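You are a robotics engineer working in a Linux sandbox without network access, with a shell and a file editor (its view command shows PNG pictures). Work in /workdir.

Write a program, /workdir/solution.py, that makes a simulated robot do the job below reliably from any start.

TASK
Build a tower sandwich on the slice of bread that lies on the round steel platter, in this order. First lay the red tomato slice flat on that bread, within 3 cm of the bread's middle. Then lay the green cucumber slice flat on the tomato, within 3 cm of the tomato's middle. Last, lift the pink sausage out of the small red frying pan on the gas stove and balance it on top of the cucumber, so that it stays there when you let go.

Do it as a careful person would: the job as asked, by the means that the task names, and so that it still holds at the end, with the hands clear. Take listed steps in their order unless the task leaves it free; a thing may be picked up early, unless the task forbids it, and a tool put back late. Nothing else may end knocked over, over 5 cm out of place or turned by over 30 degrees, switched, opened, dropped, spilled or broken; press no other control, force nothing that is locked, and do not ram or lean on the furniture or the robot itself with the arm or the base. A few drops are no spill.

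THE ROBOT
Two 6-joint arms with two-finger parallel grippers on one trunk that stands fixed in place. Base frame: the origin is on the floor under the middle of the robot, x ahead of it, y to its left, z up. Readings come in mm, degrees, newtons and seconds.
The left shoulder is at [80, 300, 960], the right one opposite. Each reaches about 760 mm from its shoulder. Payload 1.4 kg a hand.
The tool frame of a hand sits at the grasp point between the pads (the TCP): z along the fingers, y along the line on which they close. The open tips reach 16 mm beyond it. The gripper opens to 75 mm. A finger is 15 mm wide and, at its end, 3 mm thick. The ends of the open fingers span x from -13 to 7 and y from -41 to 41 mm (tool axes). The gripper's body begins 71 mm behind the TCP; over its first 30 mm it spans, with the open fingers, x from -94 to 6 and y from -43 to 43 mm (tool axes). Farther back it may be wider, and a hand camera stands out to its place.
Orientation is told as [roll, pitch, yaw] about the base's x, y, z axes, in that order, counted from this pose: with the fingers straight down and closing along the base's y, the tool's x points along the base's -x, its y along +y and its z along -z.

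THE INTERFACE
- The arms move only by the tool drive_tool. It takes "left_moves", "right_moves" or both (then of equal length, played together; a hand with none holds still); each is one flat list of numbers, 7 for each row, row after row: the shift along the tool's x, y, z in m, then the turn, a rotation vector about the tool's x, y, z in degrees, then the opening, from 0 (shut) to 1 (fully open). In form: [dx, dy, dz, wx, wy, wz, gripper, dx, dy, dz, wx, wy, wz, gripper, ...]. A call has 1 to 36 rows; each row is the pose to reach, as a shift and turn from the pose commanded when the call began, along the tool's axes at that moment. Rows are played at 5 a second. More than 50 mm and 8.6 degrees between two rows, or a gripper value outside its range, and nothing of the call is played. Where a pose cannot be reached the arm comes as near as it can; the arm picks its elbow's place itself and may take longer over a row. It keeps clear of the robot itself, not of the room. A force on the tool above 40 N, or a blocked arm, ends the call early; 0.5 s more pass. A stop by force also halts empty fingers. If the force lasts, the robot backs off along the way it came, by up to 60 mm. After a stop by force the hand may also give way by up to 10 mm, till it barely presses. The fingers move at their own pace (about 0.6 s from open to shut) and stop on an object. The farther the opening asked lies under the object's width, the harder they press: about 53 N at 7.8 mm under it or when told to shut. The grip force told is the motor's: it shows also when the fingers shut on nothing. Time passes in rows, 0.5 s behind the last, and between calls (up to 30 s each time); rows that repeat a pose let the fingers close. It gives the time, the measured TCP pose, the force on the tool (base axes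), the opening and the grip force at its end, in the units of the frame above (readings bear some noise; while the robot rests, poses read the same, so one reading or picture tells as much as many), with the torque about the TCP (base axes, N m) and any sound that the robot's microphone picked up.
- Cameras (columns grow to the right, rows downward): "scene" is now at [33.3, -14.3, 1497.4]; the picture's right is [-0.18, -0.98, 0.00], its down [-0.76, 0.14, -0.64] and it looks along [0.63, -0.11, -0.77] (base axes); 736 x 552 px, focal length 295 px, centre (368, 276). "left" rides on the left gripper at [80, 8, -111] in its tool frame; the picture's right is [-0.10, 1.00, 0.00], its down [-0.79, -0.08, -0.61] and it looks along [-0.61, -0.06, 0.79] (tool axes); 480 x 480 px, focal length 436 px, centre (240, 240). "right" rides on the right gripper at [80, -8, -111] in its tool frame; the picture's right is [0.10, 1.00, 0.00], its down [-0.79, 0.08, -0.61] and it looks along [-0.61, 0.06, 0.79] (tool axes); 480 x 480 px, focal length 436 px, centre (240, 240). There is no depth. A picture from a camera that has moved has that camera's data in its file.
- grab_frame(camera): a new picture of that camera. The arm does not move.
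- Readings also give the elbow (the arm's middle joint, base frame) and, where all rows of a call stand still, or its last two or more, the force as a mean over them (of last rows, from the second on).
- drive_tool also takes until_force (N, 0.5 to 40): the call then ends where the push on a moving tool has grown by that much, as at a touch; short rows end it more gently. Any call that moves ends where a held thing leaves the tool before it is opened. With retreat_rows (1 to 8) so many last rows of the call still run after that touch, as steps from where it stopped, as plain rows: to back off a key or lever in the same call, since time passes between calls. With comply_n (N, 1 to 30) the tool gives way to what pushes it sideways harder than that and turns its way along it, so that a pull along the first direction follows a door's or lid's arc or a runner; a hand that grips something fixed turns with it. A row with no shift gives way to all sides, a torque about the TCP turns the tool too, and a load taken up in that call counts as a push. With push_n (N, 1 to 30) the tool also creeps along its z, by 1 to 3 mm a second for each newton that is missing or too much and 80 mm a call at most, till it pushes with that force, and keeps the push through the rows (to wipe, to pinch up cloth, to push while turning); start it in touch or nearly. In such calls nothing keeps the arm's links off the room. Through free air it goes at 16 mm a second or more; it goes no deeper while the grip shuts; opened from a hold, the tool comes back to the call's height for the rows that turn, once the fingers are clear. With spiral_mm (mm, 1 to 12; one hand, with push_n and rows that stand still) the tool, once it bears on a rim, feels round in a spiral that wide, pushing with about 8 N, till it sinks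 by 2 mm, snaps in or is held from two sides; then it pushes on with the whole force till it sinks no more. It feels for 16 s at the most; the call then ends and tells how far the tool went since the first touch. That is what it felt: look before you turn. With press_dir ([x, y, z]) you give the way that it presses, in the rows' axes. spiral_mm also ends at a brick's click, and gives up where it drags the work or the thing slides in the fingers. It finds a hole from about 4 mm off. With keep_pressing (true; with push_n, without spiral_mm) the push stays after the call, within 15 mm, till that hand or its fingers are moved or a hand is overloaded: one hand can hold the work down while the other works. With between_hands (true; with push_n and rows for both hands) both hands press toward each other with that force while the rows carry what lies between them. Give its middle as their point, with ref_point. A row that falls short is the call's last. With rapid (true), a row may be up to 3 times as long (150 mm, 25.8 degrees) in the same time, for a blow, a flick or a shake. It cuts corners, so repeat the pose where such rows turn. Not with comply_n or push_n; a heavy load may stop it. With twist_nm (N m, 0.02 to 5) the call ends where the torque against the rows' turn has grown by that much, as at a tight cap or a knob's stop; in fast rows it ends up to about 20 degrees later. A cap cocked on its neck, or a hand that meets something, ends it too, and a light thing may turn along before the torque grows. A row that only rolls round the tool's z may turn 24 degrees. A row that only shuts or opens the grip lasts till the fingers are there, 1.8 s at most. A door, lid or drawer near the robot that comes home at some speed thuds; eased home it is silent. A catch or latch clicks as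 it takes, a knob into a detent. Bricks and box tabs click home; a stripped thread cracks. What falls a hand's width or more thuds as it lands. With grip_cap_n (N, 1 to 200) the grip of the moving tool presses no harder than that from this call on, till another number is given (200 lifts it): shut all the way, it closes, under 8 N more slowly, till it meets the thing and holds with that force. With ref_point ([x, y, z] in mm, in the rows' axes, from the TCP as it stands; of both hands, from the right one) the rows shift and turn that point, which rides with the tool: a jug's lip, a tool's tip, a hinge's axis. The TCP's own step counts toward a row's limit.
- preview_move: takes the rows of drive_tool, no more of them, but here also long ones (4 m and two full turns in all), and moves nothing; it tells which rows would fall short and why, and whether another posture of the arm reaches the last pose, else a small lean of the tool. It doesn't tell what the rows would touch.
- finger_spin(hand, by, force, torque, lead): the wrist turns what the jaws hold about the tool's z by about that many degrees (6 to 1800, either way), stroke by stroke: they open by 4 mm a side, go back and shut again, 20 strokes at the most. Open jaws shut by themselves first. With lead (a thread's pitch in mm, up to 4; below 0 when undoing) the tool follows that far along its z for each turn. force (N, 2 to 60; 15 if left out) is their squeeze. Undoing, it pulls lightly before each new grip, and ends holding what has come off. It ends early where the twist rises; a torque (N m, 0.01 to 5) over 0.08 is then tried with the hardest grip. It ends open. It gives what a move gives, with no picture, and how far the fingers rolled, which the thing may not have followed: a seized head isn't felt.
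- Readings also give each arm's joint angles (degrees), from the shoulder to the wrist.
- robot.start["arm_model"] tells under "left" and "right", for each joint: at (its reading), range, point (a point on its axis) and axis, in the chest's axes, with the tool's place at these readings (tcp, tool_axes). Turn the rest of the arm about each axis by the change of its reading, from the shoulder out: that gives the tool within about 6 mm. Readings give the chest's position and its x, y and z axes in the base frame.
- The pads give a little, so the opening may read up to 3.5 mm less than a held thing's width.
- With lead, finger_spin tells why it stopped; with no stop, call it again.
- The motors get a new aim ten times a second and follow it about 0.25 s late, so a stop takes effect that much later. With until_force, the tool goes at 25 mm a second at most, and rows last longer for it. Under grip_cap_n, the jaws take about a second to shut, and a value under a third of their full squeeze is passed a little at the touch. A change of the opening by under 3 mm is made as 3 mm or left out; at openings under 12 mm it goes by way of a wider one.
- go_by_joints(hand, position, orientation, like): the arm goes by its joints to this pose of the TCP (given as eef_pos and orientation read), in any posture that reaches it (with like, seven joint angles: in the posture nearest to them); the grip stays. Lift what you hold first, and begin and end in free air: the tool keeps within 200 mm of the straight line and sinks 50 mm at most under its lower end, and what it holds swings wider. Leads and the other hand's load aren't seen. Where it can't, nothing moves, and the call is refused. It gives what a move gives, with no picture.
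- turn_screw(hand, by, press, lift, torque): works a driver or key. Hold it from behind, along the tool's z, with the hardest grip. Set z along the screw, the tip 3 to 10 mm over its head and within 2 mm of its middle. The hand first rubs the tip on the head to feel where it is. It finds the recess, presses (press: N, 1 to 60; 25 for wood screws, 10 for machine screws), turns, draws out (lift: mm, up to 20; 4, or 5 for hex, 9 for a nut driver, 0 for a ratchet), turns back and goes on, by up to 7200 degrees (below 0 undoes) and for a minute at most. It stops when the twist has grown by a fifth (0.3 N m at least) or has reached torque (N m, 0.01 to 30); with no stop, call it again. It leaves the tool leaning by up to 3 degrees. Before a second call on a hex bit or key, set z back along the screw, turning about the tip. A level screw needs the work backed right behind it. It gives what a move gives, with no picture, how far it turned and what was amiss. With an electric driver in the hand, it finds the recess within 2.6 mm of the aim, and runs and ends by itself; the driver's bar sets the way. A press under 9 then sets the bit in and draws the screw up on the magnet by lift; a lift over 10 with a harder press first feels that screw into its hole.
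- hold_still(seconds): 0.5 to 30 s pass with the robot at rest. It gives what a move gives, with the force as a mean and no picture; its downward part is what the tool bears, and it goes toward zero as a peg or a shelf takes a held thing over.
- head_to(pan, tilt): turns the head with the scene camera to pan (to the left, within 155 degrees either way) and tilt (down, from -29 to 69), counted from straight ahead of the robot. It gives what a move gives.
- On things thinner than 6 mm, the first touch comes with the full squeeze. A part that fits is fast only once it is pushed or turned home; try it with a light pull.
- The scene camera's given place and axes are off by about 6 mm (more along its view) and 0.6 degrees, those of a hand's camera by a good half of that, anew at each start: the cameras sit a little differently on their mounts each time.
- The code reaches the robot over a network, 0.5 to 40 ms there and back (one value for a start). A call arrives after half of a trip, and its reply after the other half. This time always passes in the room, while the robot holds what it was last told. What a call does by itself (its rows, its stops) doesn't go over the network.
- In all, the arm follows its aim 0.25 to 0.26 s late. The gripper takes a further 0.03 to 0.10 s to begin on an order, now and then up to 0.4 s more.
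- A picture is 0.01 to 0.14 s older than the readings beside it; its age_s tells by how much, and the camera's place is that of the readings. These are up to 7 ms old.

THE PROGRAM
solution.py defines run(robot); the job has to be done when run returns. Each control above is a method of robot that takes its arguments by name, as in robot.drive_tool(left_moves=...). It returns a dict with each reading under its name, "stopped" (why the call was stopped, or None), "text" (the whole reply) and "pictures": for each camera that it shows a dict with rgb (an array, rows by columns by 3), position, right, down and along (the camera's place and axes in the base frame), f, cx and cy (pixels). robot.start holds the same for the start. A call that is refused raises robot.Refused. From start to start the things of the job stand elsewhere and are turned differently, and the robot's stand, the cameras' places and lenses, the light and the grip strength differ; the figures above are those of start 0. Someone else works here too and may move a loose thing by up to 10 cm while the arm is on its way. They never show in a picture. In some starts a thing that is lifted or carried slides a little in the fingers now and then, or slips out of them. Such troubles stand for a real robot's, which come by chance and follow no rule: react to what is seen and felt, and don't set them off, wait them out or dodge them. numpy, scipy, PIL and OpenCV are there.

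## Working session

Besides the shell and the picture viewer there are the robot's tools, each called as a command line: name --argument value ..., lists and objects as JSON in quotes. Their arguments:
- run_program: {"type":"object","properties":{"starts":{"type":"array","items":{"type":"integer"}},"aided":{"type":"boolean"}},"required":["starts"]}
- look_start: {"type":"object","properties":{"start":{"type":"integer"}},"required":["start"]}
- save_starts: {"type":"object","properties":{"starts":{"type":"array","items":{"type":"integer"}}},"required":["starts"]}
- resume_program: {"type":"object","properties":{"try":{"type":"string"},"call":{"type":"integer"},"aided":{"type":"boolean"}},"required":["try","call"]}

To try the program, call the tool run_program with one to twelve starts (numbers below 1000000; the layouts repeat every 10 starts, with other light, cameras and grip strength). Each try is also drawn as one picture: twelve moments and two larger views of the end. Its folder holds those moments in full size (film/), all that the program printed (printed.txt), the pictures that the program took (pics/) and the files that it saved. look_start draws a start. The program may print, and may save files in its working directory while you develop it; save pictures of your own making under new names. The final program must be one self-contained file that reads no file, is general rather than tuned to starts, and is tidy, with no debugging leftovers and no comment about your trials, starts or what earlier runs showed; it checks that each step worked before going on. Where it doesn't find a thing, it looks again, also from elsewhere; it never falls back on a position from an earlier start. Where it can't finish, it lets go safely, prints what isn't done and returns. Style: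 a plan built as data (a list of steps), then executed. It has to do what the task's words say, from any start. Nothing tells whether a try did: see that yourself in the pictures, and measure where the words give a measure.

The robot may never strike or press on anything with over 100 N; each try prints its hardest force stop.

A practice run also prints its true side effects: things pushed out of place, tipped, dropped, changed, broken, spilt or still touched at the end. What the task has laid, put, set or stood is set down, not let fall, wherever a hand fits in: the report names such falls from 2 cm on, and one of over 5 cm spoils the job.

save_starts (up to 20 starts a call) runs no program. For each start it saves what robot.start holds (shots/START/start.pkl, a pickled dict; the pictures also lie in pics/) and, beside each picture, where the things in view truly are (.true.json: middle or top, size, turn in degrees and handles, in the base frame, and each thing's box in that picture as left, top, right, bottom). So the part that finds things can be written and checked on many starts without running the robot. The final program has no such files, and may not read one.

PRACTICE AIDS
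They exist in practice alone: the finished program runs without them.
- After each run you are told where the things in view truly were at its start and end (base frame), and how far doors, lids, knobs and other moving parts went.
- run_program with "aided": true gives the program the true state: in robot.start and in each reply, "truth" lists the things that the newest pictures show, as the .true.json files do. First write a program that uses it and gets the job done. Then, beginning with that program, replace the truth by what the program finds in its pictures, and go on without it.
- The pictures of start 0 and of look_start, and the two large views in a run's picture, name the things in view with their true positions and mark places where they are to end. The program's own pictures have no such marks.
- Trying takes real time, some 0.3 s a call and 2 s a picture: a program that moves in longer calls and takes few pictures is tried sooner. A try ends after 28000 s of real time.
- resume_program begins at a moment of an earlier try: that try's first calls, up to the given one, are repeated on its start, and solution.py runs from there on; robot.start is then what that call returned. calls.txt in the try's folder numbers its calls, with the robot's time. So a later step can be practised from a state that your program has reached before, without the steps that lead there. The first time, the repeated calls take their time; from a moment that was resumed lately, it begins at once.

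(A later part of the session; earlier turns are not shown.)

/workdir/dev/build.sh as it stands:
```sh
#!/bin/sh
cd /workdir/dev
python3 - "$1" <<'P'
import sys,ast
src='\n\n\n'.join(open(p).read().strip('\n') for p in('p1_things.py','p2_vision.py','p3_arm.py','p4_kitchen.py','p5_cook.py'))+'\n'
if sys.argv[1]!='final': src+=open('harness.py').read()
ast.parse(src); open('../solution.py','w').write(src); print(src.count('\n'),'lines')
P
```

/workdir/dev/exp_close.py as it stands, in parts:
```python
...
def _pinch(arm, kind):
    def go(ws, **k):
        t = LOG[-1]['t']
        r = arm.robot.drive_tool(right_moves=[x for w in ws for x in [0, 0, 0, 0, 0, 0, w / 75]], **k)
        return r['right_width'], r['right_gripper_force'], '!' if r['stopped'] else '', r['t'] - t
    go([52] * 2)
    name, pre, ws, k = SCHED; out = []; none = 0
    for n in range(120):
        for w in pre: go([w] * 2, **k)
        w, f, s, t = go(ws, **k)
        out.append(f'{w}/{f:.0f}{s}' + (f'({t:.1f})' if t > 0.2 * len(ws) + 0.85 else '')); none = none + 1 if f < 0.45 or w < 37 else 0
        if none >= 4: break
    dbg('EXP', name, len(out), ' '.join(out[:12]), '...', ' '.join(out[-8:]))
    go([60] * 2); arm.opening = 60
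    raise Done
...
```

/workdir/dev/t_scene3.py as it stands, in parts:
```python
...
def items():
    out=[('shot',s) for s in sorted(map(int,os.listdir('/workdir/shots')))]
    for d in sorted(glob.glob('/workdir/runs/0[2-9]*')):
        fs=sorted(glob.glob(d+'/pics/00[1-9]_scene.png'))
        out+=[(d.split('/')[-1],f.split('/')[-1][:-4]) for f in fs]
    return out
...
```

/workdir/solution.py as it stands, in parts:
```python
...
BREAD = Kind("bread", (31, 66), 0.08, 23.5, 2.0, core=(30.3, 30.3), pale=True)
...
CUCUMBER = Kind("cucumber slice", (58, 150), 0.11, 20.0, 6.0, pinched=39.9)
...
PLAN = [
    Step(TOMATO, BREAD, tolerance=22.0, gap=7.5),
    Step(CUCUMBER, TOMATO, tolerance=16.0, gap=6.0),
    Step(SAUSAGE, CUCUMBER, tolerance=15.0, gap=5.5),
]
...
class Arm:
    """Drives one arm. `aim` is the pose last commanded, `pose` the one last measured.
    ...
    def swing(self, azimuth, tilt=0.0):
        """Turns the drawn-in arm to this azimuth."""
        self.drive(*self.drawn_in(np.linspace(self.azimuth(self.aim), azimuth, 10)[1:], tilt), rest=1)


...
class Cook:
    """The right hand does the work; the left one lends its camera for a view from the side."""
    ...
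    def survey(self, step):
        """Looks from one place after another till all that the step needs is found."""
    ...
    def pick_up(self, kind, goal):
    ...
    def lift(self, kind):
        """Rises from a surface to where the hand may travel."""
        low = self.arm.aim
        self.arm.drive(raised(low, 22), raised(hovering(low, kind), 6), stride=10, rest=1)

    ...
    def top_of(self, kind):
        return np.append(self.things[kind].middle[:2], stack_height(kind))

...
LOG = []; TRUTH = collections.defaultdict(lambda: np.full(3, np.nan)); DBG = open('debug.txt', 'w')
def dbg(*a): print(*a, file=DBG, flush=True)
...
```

run_program --starts '[570,572,573,574,576,577]' --aided true

```text
start 570: the program ran to its end; ended at 112 s after 65 calls; force stops 0; side effects: cucumber broken; picture: runs/053_start570/film.png
truly, at the start (base frame, mm): slice of tomato middle [410.0, -439.0, 804.0], turned 165.0 degrees; slice of bread middle [468.0, -27.0, 824.0]; slice of cucumber middle [420.0, -220.0, 817.0], turned 180.0 degrees; steel platter middle [468.0, -25.0, 825.0], turned 180.0 degrees; chopping board middle [463.0, -88.0, 807.0], turned 180.0 degrees; right press dial middle [611.0, -115.0, 864.0], turned to 0.0 degrees (shut 0.0, open 240.0); drip tray middle [629.0, 46.0, 915.0], turned 180.0 degrees; left press dial middle [611.0, 150.0, 864.0], turned to 0.0 degrees (shut 0.0, open 240.0)
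truly, at the end (base frame, mm): slice of tomato middle [410.0, -439.0, 804.0], turned 165.0 degrees; slice of bread middle [468.0, -26.0, 824.0]; slice of cucumber middle [425.0, -226.0, 817.0], turned 178.0 degrees; sausage middle [738.0, -348.0, 903.0]; chopping board middle [463.0, -88.0, 807.0], turned 180.0 degrees; steel platter middle [468.0, -25.0, 825.0], turned 180.0 degrees; right press dial middle [611.0, -115.0, 864.0], turned to 0.0 degrees (shut 0.0, open 240.0); red frying pan middle [651.0, -320.0, 920.0], turned 174.0 degrees; drip tray middle [629.0, 46.0, 915.0], turned 180.0 degrees; gas stove middle [751.0, -429.0, 844.0], turned 180.0 degrees; left press dial middle [611.0, 150.0, 864.0], turned to 0.0 degrees (shut 0.0, open 240.0); drink jug middle [452.0, -680.0, 883.0], turned 180.0 degrees
truly, parts that move: right press dial turns from 0 (shut) to 240 (open) degrees: 0 at the start, 0 to 0 on the way, 0 at the end; left press dial turns from 0 (shut) to 240 (open) degrees: 0 at the start, 0 to 0 on the way, 0 at the end; cartridge lever slides from 0 (shut) to 30 (open) mm: 30 at the start, 30 to 30 on the way, 30 at the end; stove knob turns from 0 (shut) to 150 (open) degrees: 0 at the start, 0 to 0 on the way, 0 at the end

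start 572: the program ran to its end; ended at 75 s after 44 calls; force stops 0; side effects: cucumber broken; picture: runs/053_start572/film.png
truly, at the start (base frame, mm): slice of tomato middle [363.0, -488.0, 804.0], turned 42.0 degrees; slice of bread middle [368.0, -27.0, 824.0]; slice of cucumber middle [320.0, -220.0, 817.0], turned 180.0 degrees; sausage middle [638.0, -348.0, 903.0]; jug lid middle [352.0, -680.0, 980.0], turned 180.0 degrees; drink jug middle [352.0, -680.0, 883.0], turned 180.0 degrees; left press dial middle [511.0, 150.0, 864.0], turned to 0.0 degrees (shut 0.0, open 240.0); drip tray middle [529.0, 46.0, 915.0], turned 180.0 degrees; stove knob middle [504.0, -575.0, 846.0], turned to 0.0 degrees (shut 0.0, open 150.0); cartridge lever middle [505.0, -507.0, 828.0], slid to 30.0 (shut 0.0, open 30.0); slice of bread middle [618.0, 113.0, 1004.0]; slice of bread middle [619.0, 114.0, 991.0]; slice of bread middle [619.0, 113.0, 979.0]; slice of bread middle [619.0, 113.0, 966.0]; steel platter middle [368.0, -25.0, 825.0], turned 180.0 degrees; griddle dial middle [453.0, -795.0, 925.0], turned to 0.0 degrees (shut 0.0, open 240.0)
truly, at the end (base frame, mm): slice of tomato middle [363.0, -488.0, 804.0], turned 42.0 degrees; slice of bread middle [368.0, -26.0, 824.0]; slice of cucumber middle [324.0, -223.0, 817.0], turned 179.0 degrees; sausage middle [638.0, -348.0, 903.0]; chopping board middle [363.0, -88.0, 807.0], turned 180.0 degrees; steel platter middle [368.0, -25.0, 825.0], turned 180.0 degrees; right press dial middle [511.0, -115.0, 864.0], turned to 0.0 degrees (shut 0.0, open 240.0); red frying pan middle [551.0, -320.0, 920.0], turned 174.0 degrees; drip tray middle [529.0, 46.0, 915.0], turned 180.0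 degrees; gas stove middle [651.0, -429.0, 844.0], turned 180.0 degrees; left press dial middle [511.0, 150.0, 864.0], turned to 0.0 degrees (shut 0.0, open 240.0); right counter drawer middle [404.0, 647.0, 676.0], slid to 0.0 (shut 0.0, open 380.0)
truly, parts that move: left press dial turns from 0 (shut) to 240 (open) degrees: 0 at the start, 0 to 0 on the way, 0 at the end; stove knob turns from 0 (shut) to 150 (open) degrees: 0 at the start, 0 to 0 on the way, 0 at the end; cartridge lever slides from 0 (shut) to 30 (open) mm: 30 at the start, 30 to 30 on the way, 30 at the end; griddle dial turns from 0 (shut) to 240 (open) degrees: 0 at the start, 0 to 0 on the way, 0 at the end; right counter drawer slides from 0 (shut) to 380 (open) mm: 0 at the start, 0 to 0 on the way, 0 at the end; right press dial turns from 0 (shut) to 240 (open) degrees: 0 at the start, 0 to 0 on the way, 0 at the end

start 573: the program ran to its end; ended at 49 s after 36 calls; force stops 0; side effects: cucumber broken; picture: runs/053_start573/film.png
truly, at the start (base frame, mm): slice of tomato middle [360.0, -377.0, 804.0], turned 162.0 degrees; slice of bread middle [368.0, -27.0, 824.0]; slice of cucumber middle [320.0, -220.0, 817.0], turned 180.0 degrees; steel platter middle [368.0, -25.0, 825.0], turned 180.0 degrees; chopping board middle [363.0, -88.0, 807.0], turned 180.0 degrees; drip tray middle [529.0, 46.0, 915.0], turned 180.0 degrees; right press dial middle [511.0, -115.0, 864.0], turned to 0.0 degrees (shut 0.0, open 240.0); left press dial middle [511.0, 150.0, 864.0], turned to 0.0 degrees (shut 0.0, open 240.0); red frying pan middle [551.0, -320.0, 920.0], turned 174.0 degrees; cartridge lever middle [505.0, -507.0, 828.0], slid to 30.0 (shut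 0.0, open 30.0)
truly, at the end (base frame, mm): slice of tomato middle [360.0, -377.0, 804.0], turned 162.0 degrees; slice of bread middle [368.0, -26.0, 824.0]; slice of cucumber middle [323.0, -222.0, 817.0], turned -179.0 degrees; sausage middle [638.0, -348.0, 903.0]; chopping board middle [363.0, -88.0, 807.0], turned 180.0 degrees; steel platter middle [368.0, -25.0, 825.0], turned 180.0 degrees; right press dial middle [511.0, -115.0, 864.0], turned to 0.0 degrees (shut 0.0, open 240.0); red frying pan middle [551.0, -320.0, 920.0], turned 174.0 degrees; drip tray middle [529.0, 46.0, 915.0], turned 180.0 degrees; gas stove middle [651.0, -429.0, 844.0], turned 180.0 degrees; left press dial middle [511.0, 150.0, 864.0], turned to 0.0 degrees (shut 0.0, open 240.0); right counter drawer middle [404.0, 647.0, 676.0], slid to 0.0 (shut 0.0, open 380.0)
truly, parts that move: right press dial turns from 0 (shut) to 240 (open) degrees: 0 at the start, 0 to 0 on the way, 0 at the end; left press dial turns from 0 (shut) to 240 (open) degrees: 0 at the start, 0 to 0 on the way, 0 at the end; cartridge lever slides from 0 (shut) to 30 (open) mm: 30 at the start, 30 to 30 on the way, 30 at the end; right counter drawer slides from 0 (shut) to 380 (open) mm: 0 at the start, 0 to 0 on the way, 0 at the end; stove knob turns from 0 (shut) to 150 (open) degrees: 0 at the start, 0 to 0 on the way, 0 at the end

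start 574: the program ran to its end; ended at 52 s after 41 calls; force stops 0; side effects: none; picture: runs/053_start574/film.png
truly, at the start (base frame, mm): slice of tomato middle [491.0, -456.0, 804.0], turned -46.0 degrees; slice of bread middle [468.0, 23.0, 824.0]; slice of cucumber middle [420.0, -170.0, 817.0], turned 180.0 degrees; sausage middle [738.0, -298.0, 903.0]; jug lid middle [452.0, -630.0, 980.0], turned 180.0 degrees; steel platter middle [468.0, 25.0, 825.0], turned 180.0 degrees; drink jug middle [452.0, -630.0, 883.0], turned 180.0 degrees; chopping board middle [463.0, -38.0, 807.0], turned 180.0 degrees; drip tray middle [629.0, 96.0, 915.0], turned 180.0 degrees; right press dial middle [611.0, -65.0, 864.0], turned to 0.0 degrees (shut 0.0, open 240.0); stove knob middle [604.0, -525.0, 846.0], turned to 0.0 degrees (shut 0.0, open 150.0); griddle dial middle [553.0, -745.0, 925.0], turned to 0.0 degrees (shut 0.0, open 240.0); cartridge lever middle [605.0, -457.0, 828.0], slid to 30.0 (shut 0.0, open 30.0); steel dish middle [457.0, -805.0, 825.0], turned -160.0 degrees; steel dish middle [458.0, -805.0, 816.0], turned 180.0 degrees; milk pan middle [585.0, -710.0, 1077.0], turned -176.0 degrees
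truly, at the end (base frame, mm): slice of tomato middle [491.0, -456.0, 804.0], turned -46.0 degrees; slice of bread middle [468.0, 23.0, 824.0]; slice of cucumber middle [420.0, -170.0, 817.0], turned 180.0 degrees; sausage middle [738.0, -298.0, 903.0]; chopping board middle [463.0, -38.0, 807.0], turned 180.0 degrees; steel platter middle [468.0, 25.0, 825.0], turned 180.0 degrees; right press dial middle [611.0, -65.0, 864.0], turned to 0.0 degrees (shut 0.0, open 240.0); red frying pan middle [651.0, -270.0, 920.0], turned 174.0 degrees; drip tray middle [629.0, 96.0, 915.0], turned 180.0 degrees; gas stove middle [751.0, -379.0, 844.0], turned 180.0 degrees; left press dial middle [611.0, 200.0, 864.0], turned to 0.0 degrees (shut 0.0, open 240.0)
truly, parts that move: right press dial turns from 0 (shut) to 240 (open) degrees: 0 at the start, 0 to 0 on the way, 0 at the end; stove knob turns from 0 (shut) to 150 (open) degrees: 0 at the start, 0 to 0 on the way, 0 at the end; griddle dial turns from 0 (shut) to 240 (open) degrees: 0 at the start, 0 to 0 on the way, 0 at the end; cartridge lever slides from 0 (shut) to 30 (open) mm: 30 at the start, 30 to 30 on the way, 30 at the end; left press dial turns from 0 (shut) to 240 (open) degrees: 0 at the start, 0 to 0 on the way, 0 at the end

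start 576: the program ran to its end; ended at 176 s after 142 calls; force stops 0; side effects: cucumber broken; picture: runs/053_start576/film.png
truly, at the start (base frame, mm): slice of tomato middle [381.0, -441.0, 804.0], turned -97.0 degrees; slice of bread middle [418.0, 23.0, 824.0]; slice of cucumber middle [370.0, -170.0, 817.0], turned 180.0 degrees; steel platter middle [418.0, 25.0, 825.0], turned 180.0 degrees; chopping board middle [413.0, -38.0, 807.0], turned 180.0 degrees; right press dial middle [561.0, -65.0, 864.0], turned to 0.0 degrees (shut 0.0, open 240.0); drip tray middle [579.0, 96.0, 915.0], turned 180.0 degrees; left press dial middle [561.0, 200.0, 864.0], turned to 0.0 degrees (shut 0.0, open 240.0); red frying pan middle [601.0, -270.0, 920.0], turned 174.0 degrees; slice of bread middle [668.0, 163.0, 1004.0]; cartridge lever middle [555.0, -457.0, 828.0], slid to 30.0 (shut 0.0, open 30.0)
truly, at the end (base frame, mm): slice of tomato middle [381.0, -441.0, 804.0], turned -97.0 degrees; slice of bread middle [418.0, 23.0, 824.0]; slice of cucumber middle [366.0, -165.0, 817.0], turned 175.0 degrees; sausage middle [688.0, -298.0, 903.0]; chopping board middle [413.0, -38.0, 807.0], turned 180.0 degrees; steel platter middle [418.0, 25.0, 825.0], turned 180.0 degrees; right press dial middle [561.0, -65.0, 864.0], turned to 0.0 degrees (shut 0.0, open 240.0); red frying pan middle [601.0, -270.0, 920.0], turned 174.0 degrees; drip tray middle [579.0, 96.0, 915.0], turned 180.0 degrees; gas stove middle [701.0, -379.0, 844.0], turned 180.0 degrees; left press dial middle [561.0, 200.0, 864.0], turned to 0.0 degrees (shut 0.0, open 240.0)
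truly, parts that move: right press dial turns from 0 (shut) to 240 (open) degrees: 0 at the start, 0 to 0 on the way, 0 at the end; left press dial turns from 0 (shut) to 240 (open) degrees: 0 at the start, 0 to 0 on the way, 0 at the end; cartridge lever slides from 0 (shut) to 30 (open) mm: 30 at the start, 30 to 30 on the way, 30 at the end; stove knob turns from 0 (shut) to 150 (open) degrees: 0 at the start, 0 to 0 on the way, 0 at the end

start 577: the program ran to its end; ended at 53 s after 34 calls; force stops 0; side effects: cucumber broken; picture: runs/053_start577/film.png
truly, at the start (base frame, mm): slice of tomato middle [473.0, -439.0, 804.0], turned 19.0 degrees; slice of bread middle [418.0, 23.0, 824.0]; slice of cucumber middle [370.0, -170.0, 817.0], turned 180.0 degrees; sausage middle [688.0, -298.0, 903.0]; jug lid middle [402.0, -630.0, 980.0], turned 180.0 degrees; steel platter middle [418.0, 25.0, 825.0], turned 180.0 degrees; chopping board middle [413.0, -38.0, 807.0], turned 180.0 degrees; drink jug middle [402.0, -630.0, 883.0], turned 180.0 degrees; drip tray middle [579.0, 96.0, 915.0], turned 180.0 degrees; right press dial middle [561.0, -65.0, 864.0], turned to 0.0 degrees (shut 0.0, open 240.0); stove knob middle [554.0, -525.0, 846.0], turned to 0.0 degrees (shut 0.0, open 150.0); cartridge lever middle [555.0, -457.0, 828.0], slid to 30.0 (shut 0.0, open 30.0); griddle dial middle [503.0, -745.0, 925.0], turned to 0.0 degrees (shut 0.0, open 240.0); milk pan middle [535.0, -710.0, 1077.0], turned -176.0 degrees; slice of bread middle [668.0, 163.0, 1004.0]; steel dish middle [407.0, -805.0, 825.0], turned -160.0 degrees
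truly, at the end (base frame, mm): slice of tomato middle [473.0, -439.0, 804.0], turned 19.0 degrees; slice of bread middle [419.0, 24.0, 824.0]; slice of cucumber middle [367.0, -169.0, 817.0], turned 179.0 degrees; sausage middle [688.0, -298.0, 903.0]; chopping board middle [413.0, -38.0, 807.0], turned -180.0 degrees; steel platter middle [418.0, 25.0, 825.0], turned -180.0 degrees; right press dial middle [561.0, -65.0, 864.0], turned to 0.0 degrees (shut 0.0, open 240.0); red frying pan middle [601.0, -270.0, 920.0], turned 174.0 degrees; drip tray middle [579.0, 96.0, 915.0], turned 180.0 degrees; gas stove middle [701.0, -379.0, 844.0], turned 180.0 degrees; left press dial middle [561.0, 200.0, 864.0], turned to 0.0 degrees (shut 0.0, open 240.0)
truly, parts that move: right press dial turns from 0 (shut) to 240 (open) degrees: 0 at the start, 0 to 0 on the way, 0 at the end; stove knob turns from 0 (shut) to 150 (open) degrees: 0 at the start, 0 to 0 on the way, 0 at the end; cartridge lever slides from 0 (shut) to 30 (open) mm: 30 at the start, 30 to 30 on the way, 30 at the end; griddle dial turns from 0 (shut) to 240 (open) degrees: 0 at the start, 0 to 0 on the way, 0 at the end; left press dial turns from 0 (shut) to 240 (open) degrees: 0 at the start, 0 to 0 on the way, 0 at the end
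```

```bash
cd /workdir/runs; for d in 053_*; do grep EXP $d/debug.txt; done
```

```text
EXP cap4 shut 19 39.3/5(2.9) 39.3/5(2.7) 37.8/6(2.7) 38.2/6(2.9) 38.9/3(2.8) 38.6/3(2.7) 38.4/4(2.9) 38.0/6(2.9) 38.9/3(2.7) 38.4/4(2.9) 38.2/5(2.7) 38.9/3(2.9) ... 38.9/3(2.9) 38.6/3(2.8) 38.4/4(2.7) 37.2/6(2.9) 36.5/7(2.7) 35.9/6(3.1) 36.3/5(2.9) 36.3/4(3.1)
EXP cap2 shut 10 39.8/4(2.7) 40.1/2(2.7) 38.1/6(3.0) 36.4/6(3.2) 37.7/2(2.9) 38.1/2(3.0) 35.9/6(3.2) 34.7/6(3.6) 35.4/4(2.9) 35.9/3(2.9) ... 38.1/6(3.0) 36.4/6(3.2) 37.7/2(2.9) 38.1/2(3.0) 35.9/6(3.2) 34.7/6(3.6) 35.4/4(2.9) 35.9/3(2.9)
EXP 50->40.3 6 40.6/3 39.4/6! 40.2/0! 40.2/0 40.2/0 40.2/0 ... 40.6/3 39.4/6! 40.2/0! 40.2/0 40.2/0 40.2/0
EXP 44.5->41.2 6 41.1/2 41.1/1 41.1/0 41.1/0 41.1/0 41.1/0 ... 41.1/2 41.1/1 41.1/0 41.1/0 41.1/0 41.1/0
EXP 50->39 59 39.7/4 39.5/4 39.0/6! 39.5/4 39.3/4 39.0/6! 39.5/4 39.3/4 39.0/6! 39.7/4 39.5/4(1.7) 39.1/6! ... 39.5/4 39.5/4 39.5/5 39.1/7! 39.1/0! 39.1/0 39.1/0 39.1/0
EXP cap8 shut 4 35.1/6(2.9) 34.6/7(3.0) 35.3/5(3.1) 34.6/7(3.0) ... 35.1/6(2.9) 34.6/7(3.0) 35.3/5(3.1) 34.6/7(3.0)
```

```bash
cd /workdir/dev; sed -i 's/if f < 0.45 or w < 37 else 0/if f < 0.3 else 0/; s/if none >= 4/if none >= 5/' exp_close.py; ./build.sh; cat exp_close.py >> ../solution.py; cat >> ../solution.py <<'P'
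SCHEDS = {0: ('44.1->40.9', [47.3, 44.1], [40.9] * 3, {}), 2: ('43.1->38.7', [46.3, 43.1], [38.7] * 3, {}),
          3: ('42->38.9', [48.4, 45.2, 42.1], [38.9] * 3, {}), 4: ('41.5->38.4', [47.9, 44.7, 41.5], [38.4] * 3, {}),
          6: ('46->38', [46], [38] * 3, {}), 7: ('68->39', [68], [39] * 4, {})}
P
```

```text
1381 lines
```

run_program --starts '[580,582,583,584,586,587]' --aided true

```text
start 580: the program ran to its end; ended at 84 s after 69 calls; force stops 0; side effects: cucumber broken; picture: runs/054_start580/film.png
truly, at the start (base frame, mm): slice of tomato middle [410.0, -439.0, 804.0], turned 165.0 degrees; slice of bread middle [468.0, -27.0, 824.0]; slice of cucumber middle [420.0, -220.0, 817.0], turned 180.0 degrees; sausage middle [738.0, -348.0, 903.0]; jug lid middle [452.0, -680.0, 980.0], turned 180.0 degrees; drink jug middle [452.0, -680.0, 883.0], turned 180.0 degrees; left press dial middle [611.0, 150.0, 864.0], turned to 0.0 degrees (shut 0.0, open 240.0); steel platter middle [468.0, -25.0, 825.0], turned 180.0 degrees; drip tray middle [629.0, 46.0, 915.0], turned 180.0 degrees; stove knob middle [604.0, -575.0, 846.0], turned to 0.0 degrees (shut 0.0, open 150.0); cartridge lever middle [605.0, -507.0, 828.0], slid to 30.0 (shut 0.0, open 30.0); griddle dial middle [553.0, -795.0, 925.0], turned to 0.0 degrees (shut 0.0, open 240.0)
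truly, at the end (base frame, mm): slice of tomato middle [410.0, -439.0, 804.0], turned 165.0 degrees; slice of bread middle [468.0, -26.0, 824.0]; slice of cucumber middle [419.0, -221.0, 817.0], turned -180.0 degrees; sausage middle [738.0, -348.0, 903.0]; chopping board middle [463.0, -88.0, 807.0], turned 180.0 degrees; steel platter middle [468.0, -25.0, 825.0], turned 180.0 degrees; right press dial middle [611.0, -115.0, 864.0], turned to 0.0 degrees (shut 0.0, open 240.0); red frying pan middle [651.0, -320.0, 920.0], turned 174.0 degrees; drip tray middle [629.0, 46.0, 915.0], turned 180.0 degrees; gas stove middle [751.0, -429.0, 844.0], turned 180.0 degrees; left press dial middle [611.0, 150.0, 864.0], turned to 0.0 degrees (shut 0.0, open 240.0)
truly, parts that move: left press dial turns from 0 (shut) to 240 (open) degrees: 0 at the start, 0 to 0 on the way, 0 at the end; stove knob turns from 0 (shut) to 150 (open) degrees: 0 at the start, 0 to 0 on the way, 0 at the end; cartridge lever slides from 0 (shut) to 30 (open) mm: 30 at the start, 30 to 30 on the way, 30 at the end; griddle dial turns from 0 (shut) to 240 (open) degrees: 0 at the start, 0 to 0 on the way, 0 at the end; right press dial turns from 0 (shut) to 240 (open) degrees: 0 at the start, 0 to 0 on the way, 0 at the end

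start 582: the program ran to its end; ended at 55 s after 43 calls; force stops 0; side effects: cucumber broken; picture: runs/054_start582/film.png
truly, at the start (base frame, mm): slice of tomato middle [363.0, -488.0, 804.0], turned 42.0 degrees; slice of bread middle [368.0, -27.0, 824.0]; slice of cucumber middle [320.0, -220.0, 817.0], turned 180.0 degrees; sausage middle [638.0, -348.0, 903.0]; steel platter middle [368.0, -25.0, 825.0], turned 180.0 degrees; chopping board middle [363.0, -88.0, 807.0], turned 180.0 degrees; drip tray middle [529.0, 46.0, 915.0], turned 180.0 degrees; right press dial middle [511.0, -115.0, 864.0], turned to 0.0 degrees (shut 0.0, open 240.0); left press dial middle [511.0, 150.0, 864.0], turned to 0.0 degrees (shut 0.0, open 240.0); red frying pan middle [551.0, -320.0, 920.0], turned 174.0 degrees; gas stove middle [651.0, -429.0, 844.0], turned 180.0 degrees; stove knob middle [504.0, -575.0, 846.0], turned to 0.0 degrees (shut 0.0, open 150.0); drink jug middle [352.0, -680.0, 883.0], turned 180.0 degrees; right press lid middle [720.0, -78.0, 1058.0], turned to 20.5 degrees (shut 0.0, open 42.0)
truly, at the end (base frame, mm): slice of tomato middle [363.0, -488.0, 804.0], turned 42.0 degrees; slice of bread middle [368.0, -27.0, 824.0]; slice of cucumber middle [321.0, -219.0, 817.0], turned -175.0 degrees; sausage middle [638.0, -348.0, 903.0]; chopping board middle [363.0, -88.0, 807.0], turned 180.0 degrees; steel platter middle [368.0, -25.0, 825.0], turned 180.0 degrees; right press dial middle [511.0, -115.0, 864.0], turned to 0.0 degrees (shut 0.0, open 240.0); red frying pan middle [551.0, -320.0, 920.0], turned 174.0 degrees; drip tray middle [529.0, 46.0, 915.0], turned 180.0 degrees; gas stove middle [651.0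, -429.0, 844.0], turned 180.0 degrees; left press dial middle [511.0, 150.0, 864.0], turned to 0.0 degrees (shut 0.0, open 240.0); right counter drawer middle [404.0, 647.0, 676.0], slid to 0.0 (shut 0.0, open 380.0)
truly, parts that move: right press dial turns from 0 (shut) to 240 (open) degrees: 0 at the start, 0 to 0 on the way, 0 at the end; left press dial turns from 0 (shut) to 240 (open) degrees: 0 at the start, 0 to 0 on the way, 0 at the end; stove knob turns from 0 (shut) to 150 (open) degrees: 0 at the start, 0 to 0 on the way, 0 at the end; right press lid turns from 0 (shut) to 42 (open) degrees: 20.5 at the start, 20.5 to 20.5 on the way, 20.5 at the end; right counter drawer slides from 0 (shut) to 380 (open) mm: 0 at the start, 0 to 0 on the way, 0 at the end; cartridge lever slides from 0 (shut) to 30 (open) mm: 30 at the start, 30 to 30 on the way, 30 at the end

start 583: the program ran to its end; ended at 89 s after 77 calls; force stops 0; side effects: cucumber broken; picture: runs/054_start583/film.png
truly, at the start (base frame, mm): slice of tomato middle [360.0, -377.0, 804.0], turned 162.0 degrees; slice of bread middle [368.0, -27.0, 824.0]; slice of cucumber middle [320.0, -220.0, 817.0], turned 180.0 degrees; sausage middle [638.0, -348.0, 903.0]; chopping board middle [363.0, -88.0, 807.0], turned 180.0 degrees; left press dial middle [511.0, 150.0, 864.0], turned to 0.0 degrees (shut 0.0, open 240.0); right press dial middle [511.0, -115.0, 864.0], turned to 0.0 degrees (shut 0.0, open 240.0); steel platter middle [368.0, -25.0, 825.0], turned 180.0 degrees; red frying pan middle [551.0, -320.0, 920.0], turned 174.0 degrees; drip tray middle [529.0, 46.0, 915.0], turned 180.0 degrees; slice of bread middle [618.0, 113.0, 1004.0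]; slice of bread middle [619.0, 114.0, 991.0]; slice of bread middle [619.0, 113.0, 979.0]; slice of bread middle [619.0, 113.0, 966.0]; slice of bread middle [562.0, 537.0, 810.0]; stove knob middle [504.0, -575.0, 846.0], turned to 0.0 degrees (shut 0.0, open 150.0)
truly, at the end (base frame, mm): slice of tomato middle [360.0, -377.0, 804.0], turned 162.0 degrees; slice of bread middle [368.0, -27.0, 824.0]; slice of cucumber middle [322.0, -221.0, 817.0], turned 180.0 degrees; sausage middle [638.0, -348.0, 903.0]; chopping board middle [363.0, -88.0, 807.0], turned 180.0 degrees; steel platter middle [368.0, -25.0, 825.0], turned 180.0 degrees; right press dial middle [511.0, -115.0, 864.0], turned to 0.0 degrees (shut 0.0, open 240.0); red frying pan middle [551.0, -320.0, 920.0], turned 174.0 degrees; drip tray middle [529.0, 46.0, 915.0], turned 180.0 degrees; gas stove middle [651.0, -429.0, 844.0], turned 180.0 degrees; left press dial middle [511.0, 150.0, 864.0], turned to 0.0 degrees (shut 0.0, open 240.0); right counter drawer middle [404.0, 647.0, 676.0], slid to 0.0 (shut 0.0, open 380.0)
truly, parts that move: left press dial turns from 0 (shut) to 240 (open) degrees: 0 at the start, 0 to 0 on the way, 0 at the end; right press dial turns from 0 (shut) to 240 (open) degrees: 0 at the start, 0 to 0 on the way, 0 at the end; stove knob turns from 0 (shut) to 150 (open) degrees: 0 at the start, 0 to 0 on the way, 0 at the end; right counter drawer slides from 0 (shut) to 380 (open) mm: 0 at the start, 0 to 0 on the way, 0 at the end; cartridge lever slides from 0 (shut) to 30 (open) mm: 30 at the start, 30 to 30 on the way, 30 at the end

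start 584: the program ran to its end; ended at 68 s after 53 calls; force stops 0; side effects: cucumber broken; picture: runs/054_start584/film.png
truly, at the start (base frame, mm): slice of tomato middle [491.0, -456.0, 804.0], turned -46.0 degrees; slice of bread middle [468.0, 23.0, 824.0]; slice of cucumber middle [420.0, -170.0, 817.0], turned 180.0 degrees; sausage middle [738.0, -298.0, 903.0]; jug lid middle [452.0, -630.0, 980.0], turned 180.0 degrees; steel platter middle [468.0, 25.0, 825.0], turned 180.0 degrees; drink jug middle [452.0, -630.0, 883.0], turned 180.0 degrees; chopping board middle [463.0, -38.0, 807.0], turned 180.0 degrees; drip tray middle [629.0, 96.0, 915.0], turned 180.0 degrees; right press dial middle [611.0, -65.0, 864.0], turned to 0.0 degrees (shut 0.0, open 240.0); stove knob middle [604.0, -525.0, 846.0], turned to 0.0 degrees (shut 0.0, open 150.0); griddle dial middle [553.0, -745.0, 925.0], turned to 0.0 degrees (shut 0.0, open 240.0); cartridge lever middle [605.0, -457.0, 828.0], slid to 30.0 (shut 0.0, open 30.0); steel dish middle [458.0, -805.0, 816.0], turned 180.0 degrees; milk pan middle [585.0, -710.0, 1077.0], turned -176.0 degrees
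truly, at the end (base frame, mm): slice of tomato middle [491.0, -456.0, 804.0], turned -46.0 degrees; slice of bread middle [468.0, 24.0, 824.0]; slice of cucumber middle [422.0, -171.0, 817.0], turned 180.0 degrees; sausage middle [738.0, -298.0, 903.0]; chopping board middle [463.0, -38.0, 807.0], turned 180.0 degrees; steel platter middle [468.0, 25.0, 825.0], turned 180.0 degrees; right press dial middle [611.0, -65.0, 864.0], turned to 0.0 degrees (shut 0.0, open 240.0); red frying pan middle [651.0, -270.0, 920.0], turned 174.0 degrees; drip tray middle [629.0, 96.0, 915.0], turned 180.0 degrees; gas stove middle [751.0, -379.0, 844.0], turned 180.0 degrees; left press dial middle [611.0, 200.0, 864.0], turned to 0.0 degrees (shut 0.0, open 240.0)
truly, parts that move: right press dial turns from 0 (shut) to 240 (open) degrees: 0 at the start, 0 to 0 on the way, 0 at the end; stove knob turns from 0 (shut) to 150 (open) degrees: 0 at the start, 0 to 0 on the way, 0 at the end; griddle dial turns from 0 (shut) to 240 (open) degrees: 0 at the start, 0 to 0 on the way, 0 at the end; cartridge lever slides from 0 (shut) to 30 (open) mm: 30 at the start, 30 to 30 on the way, 30 at the end; left press dial turns from 0 (shut) to 240 (open) degrees: 0 at the start, 0 to 0 on the way, 0 at the end

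start 586: the program ran to its end; ended at 120 s after 97 calls; force stops 0; side effects: cucumber broken; picture: runs/054_start586/film.png
truly, at the start (base frame, mm): slice of tomato middle [381.0, -441.0, 804.0], turned -97.0 degrees; slice of bread middle [418.0, 23.0, 824.0]; slice of cucumber middle [370.0, -170.0, 817.0], turned 180.0 degrees; steel platter middle [418.0, 25.0, 825.0], turned 180.0 degrees; chopping board middle [413.0, -38.0, 807.0], turned 180.0 degrees; drip tray middle [579.0, 96.0, 915.0], turned 180.0 degrees; right press dial middle [561.0, -65.0, 864.0], turned to 0.0 degrees (shut 0.0, open 240.0); red frying pan middle [601.0, -270.0, 920.0], turned 174.0 degrees; slice of bread middle [668.0, 163.0, 1004.0]
truly, at the end (base frame, mm): slice of tomato middle [381.0, -441.0, 804.0], turned -97.0 degrees; slice of bread middle [418.0, 24.0, 824.0]; slice of cucumber middle [367.0, -172.0, 817.0], turned -179.0 degrees; sausage middle [688.0, -298.0, 903.0]; chopping board middle [413.0, -38.0, 807.0], turned 180.0 degrees; steel platter middle [418.0, 25.0, 825.0], turned 180.0 degrees; right press dial middle [561.0, -65.0, 864.0], turned to 0.0 degrees (shut 0.0, open 240.0); red frying pan middle [601.0, -270.0, 920.0], turned 174.0 degrees; drip tray middle [579.0, 96.0, 915.0], turned 180.0 degrees; gas stove middle [701.0, -379.0, 844.0], turned 180.0 degrees; left press dial middle [561.0, 200.0, 864.0], turned to 0.0 degrees (shut 0.0, open 240.0)
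truly, parts that move: right press dial turns from 0 (shut) to 240 (open) degrees: 0 at the start, 0 to 0 on the way, 0 at the end; cartridge lever slides from 0 (shut) to 30 (open) mm: 30 at the start, 30 to 30 on the way, 30 at the end; stove knob turns from 0 (shut) to 150 (open) degrees: 0 at the start, 0 to 0 on the way, 0 at the end; left press dial turns from 0 (shut) to 240 (open) degrees: 0 at the start, 0 to 0 on the way, 0 at the end

start 587: the program ran to its end; ended at 110 s after 88 calls; force stops 0; side effects: cucumber broken; picture: runs/054_start587/film.png
truly, at the start (base frame, mm): slice of tomato middle [473.0, -439.0, 804.0], turned 19.0 degrees; slice of bread middle [418.0, 23.0, 824.0]; slice of cucumber middle [370.0, -170.0, 817.0], turned 180.0 degrees; sausage middle [688.0, -298.0, 903.0]; steel platter middle [418.0, 25.0, 825.0], turned 180.0 degrees; chopping board middle [413.0, -38.0, 807.0], turned 180.0 degrees; drip tray middle [579.0, 96.0, 915.0], turned 180.0 degrees; right press dial middle [561.0, -65.0, 864.0], turned to 0.0 degrees (shut 0.0, open 240.0); red frying pan middle [601.0, -270.0, 920.0], turned 174.0 degrees; slice of bread middle [668.0, 163.0, 1004.0]; cartridge lever middle [555.0, -457.0, 828.0], slid to 30.0 (shut 0.0, open 30.0)
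truly, at the end (base frame, mm): slice of tomato middle [473.0, -439.0, 804.0], turned 19.0 degrees; slice of bread middle [418.0, 23.0, 824.0]; slice of cucumber middle [373.0, -174.0, 817.0], turned 174.0 degrees; sausage middle [688.0, -298.0, 903.0]; chopping board middle [413.0, -38.0, 807.0], turned 180.0 degrees; steel platter middle [418.0, 25.0, 825.0], turned 180.0 degrees; right press dial middle [561.0, -65.0, 864.0], turned to 0.0 degrees (shut 0.0, open 240.0); red frying pan middle [601.0, -270.0, 920.0], turned 174.0 degrees; drip tray middle [579.0, 96.0, 915.0], turned 180.0 degrees; gas stove middle [701.0, -379.0, 844.0], turned 180.0 degrees; left press dial middle [561.0, 200.0, 864.0], turned to 0.0 degrees (shut 0.0, open 240.0)
truly, parts that move: right press dial turns from 0 (shut) to 240 (open) degrees: 0 at the start, 0 to 0 on the way, 0 at the end; cartridge lever slides from 0 (shut) to 30 (open) mm: 30 at the start, 30 to 30 on the way, 30 at the end; stove knob turns from 0 (shut) to 150 (open) degrees: 0 at the start, 0 to 0 on the way, 0 at the end; left press dial turns from 0 (shut) to 240 (open) degrees: 0 at the start, 0 to 0 on the way, 0 at the end
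```

```bash
cd /workdir/runs; for d in 054_*; do grep EXP $d/debug.txt; done
```

```text
EXP 44.1->40.9 12 41.2/0 41.2/0 39.2/5 39.2/5 39.2/5 39.2/5 39.2/4 41.2/0(1.7) 41.2/0 41.2/0 41.2/0 41.0/0 ... 39.2/5 39.2/5 39.2/4 41.2/0(1.7) 41.2/0 41.2/0 41.2/0 41.0/0
EXP 43.1->38.7 5 39.0/0! 39.0/0 39.0/0 39.0/0 39.0/0 ... 39.0/0! 39.0/0 39.0/0 39.0/0 39.0/0
EXP 42->38.9 13 38.7/6! 39.0/6! 39.0/6! 39.0/6! 39.0/7! 39.0/7! 39.4/4 39.4/5 39.0/0! 39.0/0 39.0/0 39.0/0 ... 39.0/7! 39.4/4 39.4/5 39.0/0! 39.0/0 39.0/0 39.0/0 39.0/0
EXP 41.5->38.4 7 38.4/2! 38.6/2 38.7/0(1.7) 38.7/0 38.7/0 38.7/0 38.7/0 ... 38.4/2! 38.6/2 38.7/0(1.7) 38.7/0 38.7/0 38.7/0 38.7/0
EXP 46->38 37 39.0/6 39.1/6 39.1/5 39.1/5 39.1/6 39.1/5 39.1/5 39.1/6(1.5) 39.1/6 39.1/5 39.1/5 39.0/5 ... 38.5/5 38.6/5 38.3/6(1.5) 38.4/0!(1.6) 38.4/0 38.4/0 38.4/0 38.4/0
EXP 68->39 32 38.6/8! 39.3/4 39.1/6! 38.6/8! 39.3/5 38.6/7! 39.1/6! 38.9/7! 38.9/6! 38.9/6! 38.9/6! 38.6/8! ... 39.3/4 38.9/7! 39.1/6! 39.6/0! 39.6/0 39.6/0 39.6/0 39.6/0
```

```bash
cd /workdir/dev; cat > exp_close2.py <<'P'

class Done(Exception): pass
def _pinch(arm, kind):
    def go(ws, dz=0, left=0, **k):
        t = LOG[-1]['t']
        if left: k['left_moves'] = [x for w in ws for x in [0, 0, left, 0, 0, 0, 1]]
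        r = arm.robot.drive_tool(right_moves=[x for w in ws for x in [0, 0, dz, 0, 0, 0, w / 75]], **k)
        return r['right_width'], r['right_gripper_force'], '!' if r['stopped'] else '', r['t'] - t
    go([52] * 2); base = 39.9; R = collections.defaultdict(list); crushes = 0
    V = {'down': dict(dz=0.0015), 'rapid': dict(dz=0.0015, rapid=True), 'left': dict(left=0.004), 'cap20': dict(grip_cap_n=20), 'cap1': dict(grip_cap_n=1)}
    for n in range(14):
        for name, k in V.items():
            go([base + 6.4] * 2, grip_cap_n=200); go([base + 3.2] * 2); z = LOG[-1]['right_eef_pos'][2]
            w, f, s, t = go([base], **k); w2, f2, s2, _ = arm.robot.hold_still(seconds=0.5)['right_width'], LOG[-1]['right_gripper_force'], 0, 0
            R[name].append(f'{w - base:.1f}/{f:.0f}{s}' + (f'({t:.1f})' if t > 0.85 else '') + (f'>{w2 - base:.1f}/{f2:.0f}' if abs(w2 - w) > 0.2 else ''))
            if 'dz' in k and not s: go([base + 6.4], dz=-k['dz'])
            if 'left' in k: go([base + 6.4], left=-k['left'])
            if max(f, f2) < 0.5:
                R[name][-1] += 'X'; base -= 2.5; crushes += 1
            if crushes > 3: break
        if crushes > 3: break
    for name, r in R.items(): dbg('EXP', name, ' '.join(r))
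    go([60] * 2, grip_cap_n=200); arm.opening = 60
    raise Done
Arm.pinch = _pinch
def _run(robot):
    cook = Cook(robot); cook.left_arm.swing(cook.PARKED_LEFT)
    cook.survey(PLAN[0])
    try: cook.pick_up(CUCUMBER, cook.top_of(BREAD))
    except Done: cook.lift(CUCUMBER)
P
./build.sh; cat exp_close2.py >> ../solution.py
```

```text
1381 lines
```

run_program --starts '[591,596]' --aided true

```text
start 591: the program ran to its end; ended at 352 s after 342 calls; force stops 0; side effects: none; picture: runs/055_start591/film.png
truly, at the start (base frame, mm): slice of tomato middle [452.0, -552.0, 804.0], turned 112.0 degrees; slice of bread middle [468.0, -27.0, 824.0]; slice of cucumber middle [420.0, -220.0, 817.0], turned 180.0 degrees; sausage middle [738.0, -348.0, 903.0]; steel platter middle [468.0, -25.0, 825.0], turned 180.0 degrees; chopping board middle [463.0, -88.0, 807.0], turned 180.0 degrees; right press dial middle [611.0, -115.0, 864.0], turned to 0.0 degrees (shut 0.0, open 240.0); drip tray middle [629.0, 46.0, 915.0], turned 180.0 degrees; left press dial middle [611.0, 150.0, 864.0], turned to 0.0 degrees (shut 0.0, open 240.0); red frying pan middle [651.0, -320.0, 920.0], turned 174.0 degrees
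truly, at the end (base frame, mm): slice of bread middle [468.0, -27.0, 824.0]; slice of cucumber middle [421.0, -219.0, 817.0], turned 179.0 degrees; sausage middle [738.0, -348.0, 903.0]; chopping board middle [463.0, -88.0, 807.0], turned 180.0 degrees; steel platter middle [468.0, -25.0, 825.0], turned 180.0 degrees; right press dial middle [611.0, -115.0, 864.0], turned to 0.0 degrees (shut 0.0, open 240.0); red frying pan middle [651.0, -320.0, 920.0], turned 174.0 degrees; drip tray middle [629.0, 46.0, 915.0], turned 180.0 degrees; gas stove middle [751.0, -429.0, 844.0], turned 180.0 degrees; left press dial middle [611.0, 150.0, 864.0], turned to 0.0 degrees (shut 0.0, open 240.0)
truly, parts that move: right press dial turns from 0 (shut) to 240 (open) degrees: 0 at the start, 0 to 0 on the way, 0 at the end; left press dial turns from 0 (shut) to 240 (open) degrees: 0 at the start, 0 to 0 on the way, 0 at the end; cartridge lever slides from 0 (shut) to 30 (open) mm: 30 at the start, 30 to 30 on the way, 30 at the end; stove knob turns from 0 (shut) to 150 (open) degrees: 0 at the start, 0 to 0 on the way, 0 at the end

start 596: the program ran to its end; ended at 63 s after 50 calls; force stops 0; side effects: cucumber broken; picture: runs/055_start596/film.png
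truly, at the start (base frame, mm): slice of tomato middle [381.0, -441.0, 804.0], turned -97.0 degrees; slice of bread middle [418.0, 23.0, 824.0]; slice of cucumber middle [370.0, -170.0, 817.0], turned 180.0 degrees; sausage middle [688.0, -298.0, 903.0]; steel platter middle [418.0, 25.0, 825.0], turned 180.0 degrees; chopping board middle [413.0, -38.0, 807.0], turned 180.0 degrees; drip tray middle [579.0, 96.0, 915.0], turned 180.0 degrees; right press dial middle [561.0, -65.0, 864.0], turned to 0.0 degrees (shut 0.0, open 240.0); red frying pan middle [601.0, -270.0, 920.0], turned 174.0 degrees; stove knob middle [554.0, -525.0, 846.0], turned to 0.0 degrees (shut 0.0, open 150.0); drink jug middle [402.0, -630.0, 883.0], turned 180.0 degrees; slice of bread middle [668.0, 163.0, 1004.0]; gas stove middle [701.0, -379.0, 844.0], turned 180.0 degrees
truly, at the end (base frame, mm): slice of tomato middle [381.0, -441.0, 804.0], turned -97.0 degrees; slice of bread middle [418.0, 23.0, 824.0]; slice of cucumber middle [370.0, -170.0, 817.0], turned -178.0 degrees; sausage middle [688.0, -298.0, 903.0]; chopping board middle [413.0, -38.0, 807.0], turned 180.0 degrees; steel platter middle [418.0, 25.0, 825.0], turned 180.0 degrees; right press dial middle [561.0, -65.0, 864.0], turned to 0.0 degrees (shut 0.0, open 240.0); red frying pan middle [601.0, -270.0, 920.0], turned 174.0 degrees; drip tray middle [579.0, 96.0, 915.0], turned 180.0 degrees; gas stove middle [701.0, -379.0, 844.0], turned 180.0 degrees; left press dial middle [561.0, 200.0, 864.0], turned to 0.0 degrees (shut 0.0, open 240.0)
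truly, parts that move: right press dial turns from 0 (shut) to 240 (open) degrees: 0 at the start, 0 to 0 on the way, 0 at the end; stove knob turns from 0 (shut) to 150 (open) degrees: 0 at the start, 0 to 0 on the way, 0 at the end; cartridge lever slides from 0 (shut) to 30 (open) mm: 30 at the start, 30 to 30 on the way, 30 at the end; left press dial turns from 0 (shut) to 240 (open) degrees: 0 at the start, 0 to 0 on the way, 0 at the end
```

```bash
cd /workdir/runs; for d in 055_*; do grep EXP $d/debug.txt; done
```

```text
EXP down -0.9/7!(1.0) 0.4/2(1.3) 0.2/3!(1.1) 0.2/2 0.4/2(1.2) 0.4/2 0.4/2(1.2) 0.4/2(1.3) 0.4/2(1.3) 0.0/3!(0.9)>0.2/3 0.4/2(1.2) 0.2/2 0.4/2(1.2) 0.2/2(1.2)
EXP rapid -0.8/5(1.3) -0.8/5(1.2) -0.8/5!(0.9) -0.8/6 -0.9/6(1.2) -0.9/6(1.2) -0.8/5 -0.9/6(1.3) -0.9/5(1.2) -0.8/5(1.2) -0.8/6(1.2) -0.9/6!(0.9) -0.8/6(1.2) -0.8/6
EXP left -0.8/5!(0.9) -0.9/6(1.2) -0.8/5 -0.8/5 -0.9/6 -0.8/6!(0.9) -0.8/5!(0.9) -0.9/6(1.3) -0.8/6(1.2) -0.9/6(1.2) -0.9/6(1.2) -0.8/5!(0.9) -0.9/6(1.2) -0.9/6(1.2)
EXP cap20 -0.8/5(1.3) -0.8/5(1.2) -0.9/6(1.3) -0.8/5 -0.8/5! -0.8/5(1.2) -0.8/5(1.3) -0.8/6(1.3) -0.8/5!(1.0) -0.8/6! -0.9/6!(1.0) -0.8/5!(0.9) -0.9/6!(0.9) -0.9/6(1.2)
EXP cap1 -0.2/3!(1.0) 0.6/1 -0.2/3(1.2) -0.2/3!(1.0) -0.2/3!(1.0) -0.2/3! -0.2/3!(1.0) -0.2/3!(0.9) 0.6/2(1.2) -0.2/4!(1.0) -0.2/4(1.2) -0.2/3!(1.0) -0.2/3! 0.6/2(1.3)
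EXP down -0.2/0!(1.1)X 0.3/0(1.2)X
EXP rapid 0.1/0(1.2)X
EXP left 0.2/7!(1.0)
EXP cap20 -0.6/5!(1.1)>-0.1/0
EXP cap1 -0.1/0(1.3)X
```

```bash
cd /workdir/dev; ls; ./build.sh final; md5sum ../solution.py final_052.py; wc -l p*.py
```

```text
a1.py
a2.py
above.py
base.py
build.sh
cal.py
cal2.py
cal3.py
carry.py
col.py
creep.py
data.py
dent.py
desc.py
e1.py
e2.py
e3.py
e4.py
e5.py
e6.py
ev.py
exp_close.py
exp_close2.py
faults.py
final_052.py
grips.py
grips2.py
harness.py
k1.py
k2.py
lag.py
m1.py
m2.py
m3.py
m4.py
m5.py
mk5.sh
mk_tom.py
mkf.sh
mkset.py
moved.py
near.py
off.py
old1
old2
p1_things.py
p2_bak.txt
p2_new.txt
p2_vision.py
p3_arm.py
p4_kitchen.py
p5_cook.py
pics.py
pics2.py
pin.py
pin2.py
pin3.py
pin4.py
pin5.py
pin6.py
rel.py
rel2.py
rep.py
res.py
roll.py
roll2.py
roll3.py
sheet.py
shifts.py
show.py
show_fit.py
show_side.py
side.py
slip.py
slip2.py
t_all.py
t_all2.py
t_bread.py
t_bread2.py
t_bread3.py
t_cuc.py
t_depth.py
t_depth2.py
t_far.py
t_fit.py
t_gauge.py
t_guess.py
t_layer.py
t_move.py
t_plan.py
t_refl.py
t_rim.py
t_sat.py
t_scene.py
t_scene2.py
t_scene3.py
t_side.py
t_size.py
t_tom.py
t_tom2.py
tilt.py
tips.py
tr.py
tr2.py
v1.py
v2.py
1310 lines
5e89ad250ae314002629e2d00a474e71  ../solution.py
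5e89ad250ae314002629e2d00a474e71  final_052.py
  139 p1_things.py
  253 p2_vision.py
  218 p3_arm.py
  166 p4_kitchen.py
  532 p5_cook.py
   17 pics.py
    6 pics2.py
   21 pin.py
   12 pin2.py
   18 pin3.py
   12 pin4.py
   11 pin5.py
   18 pin6.py
 1423 total
```

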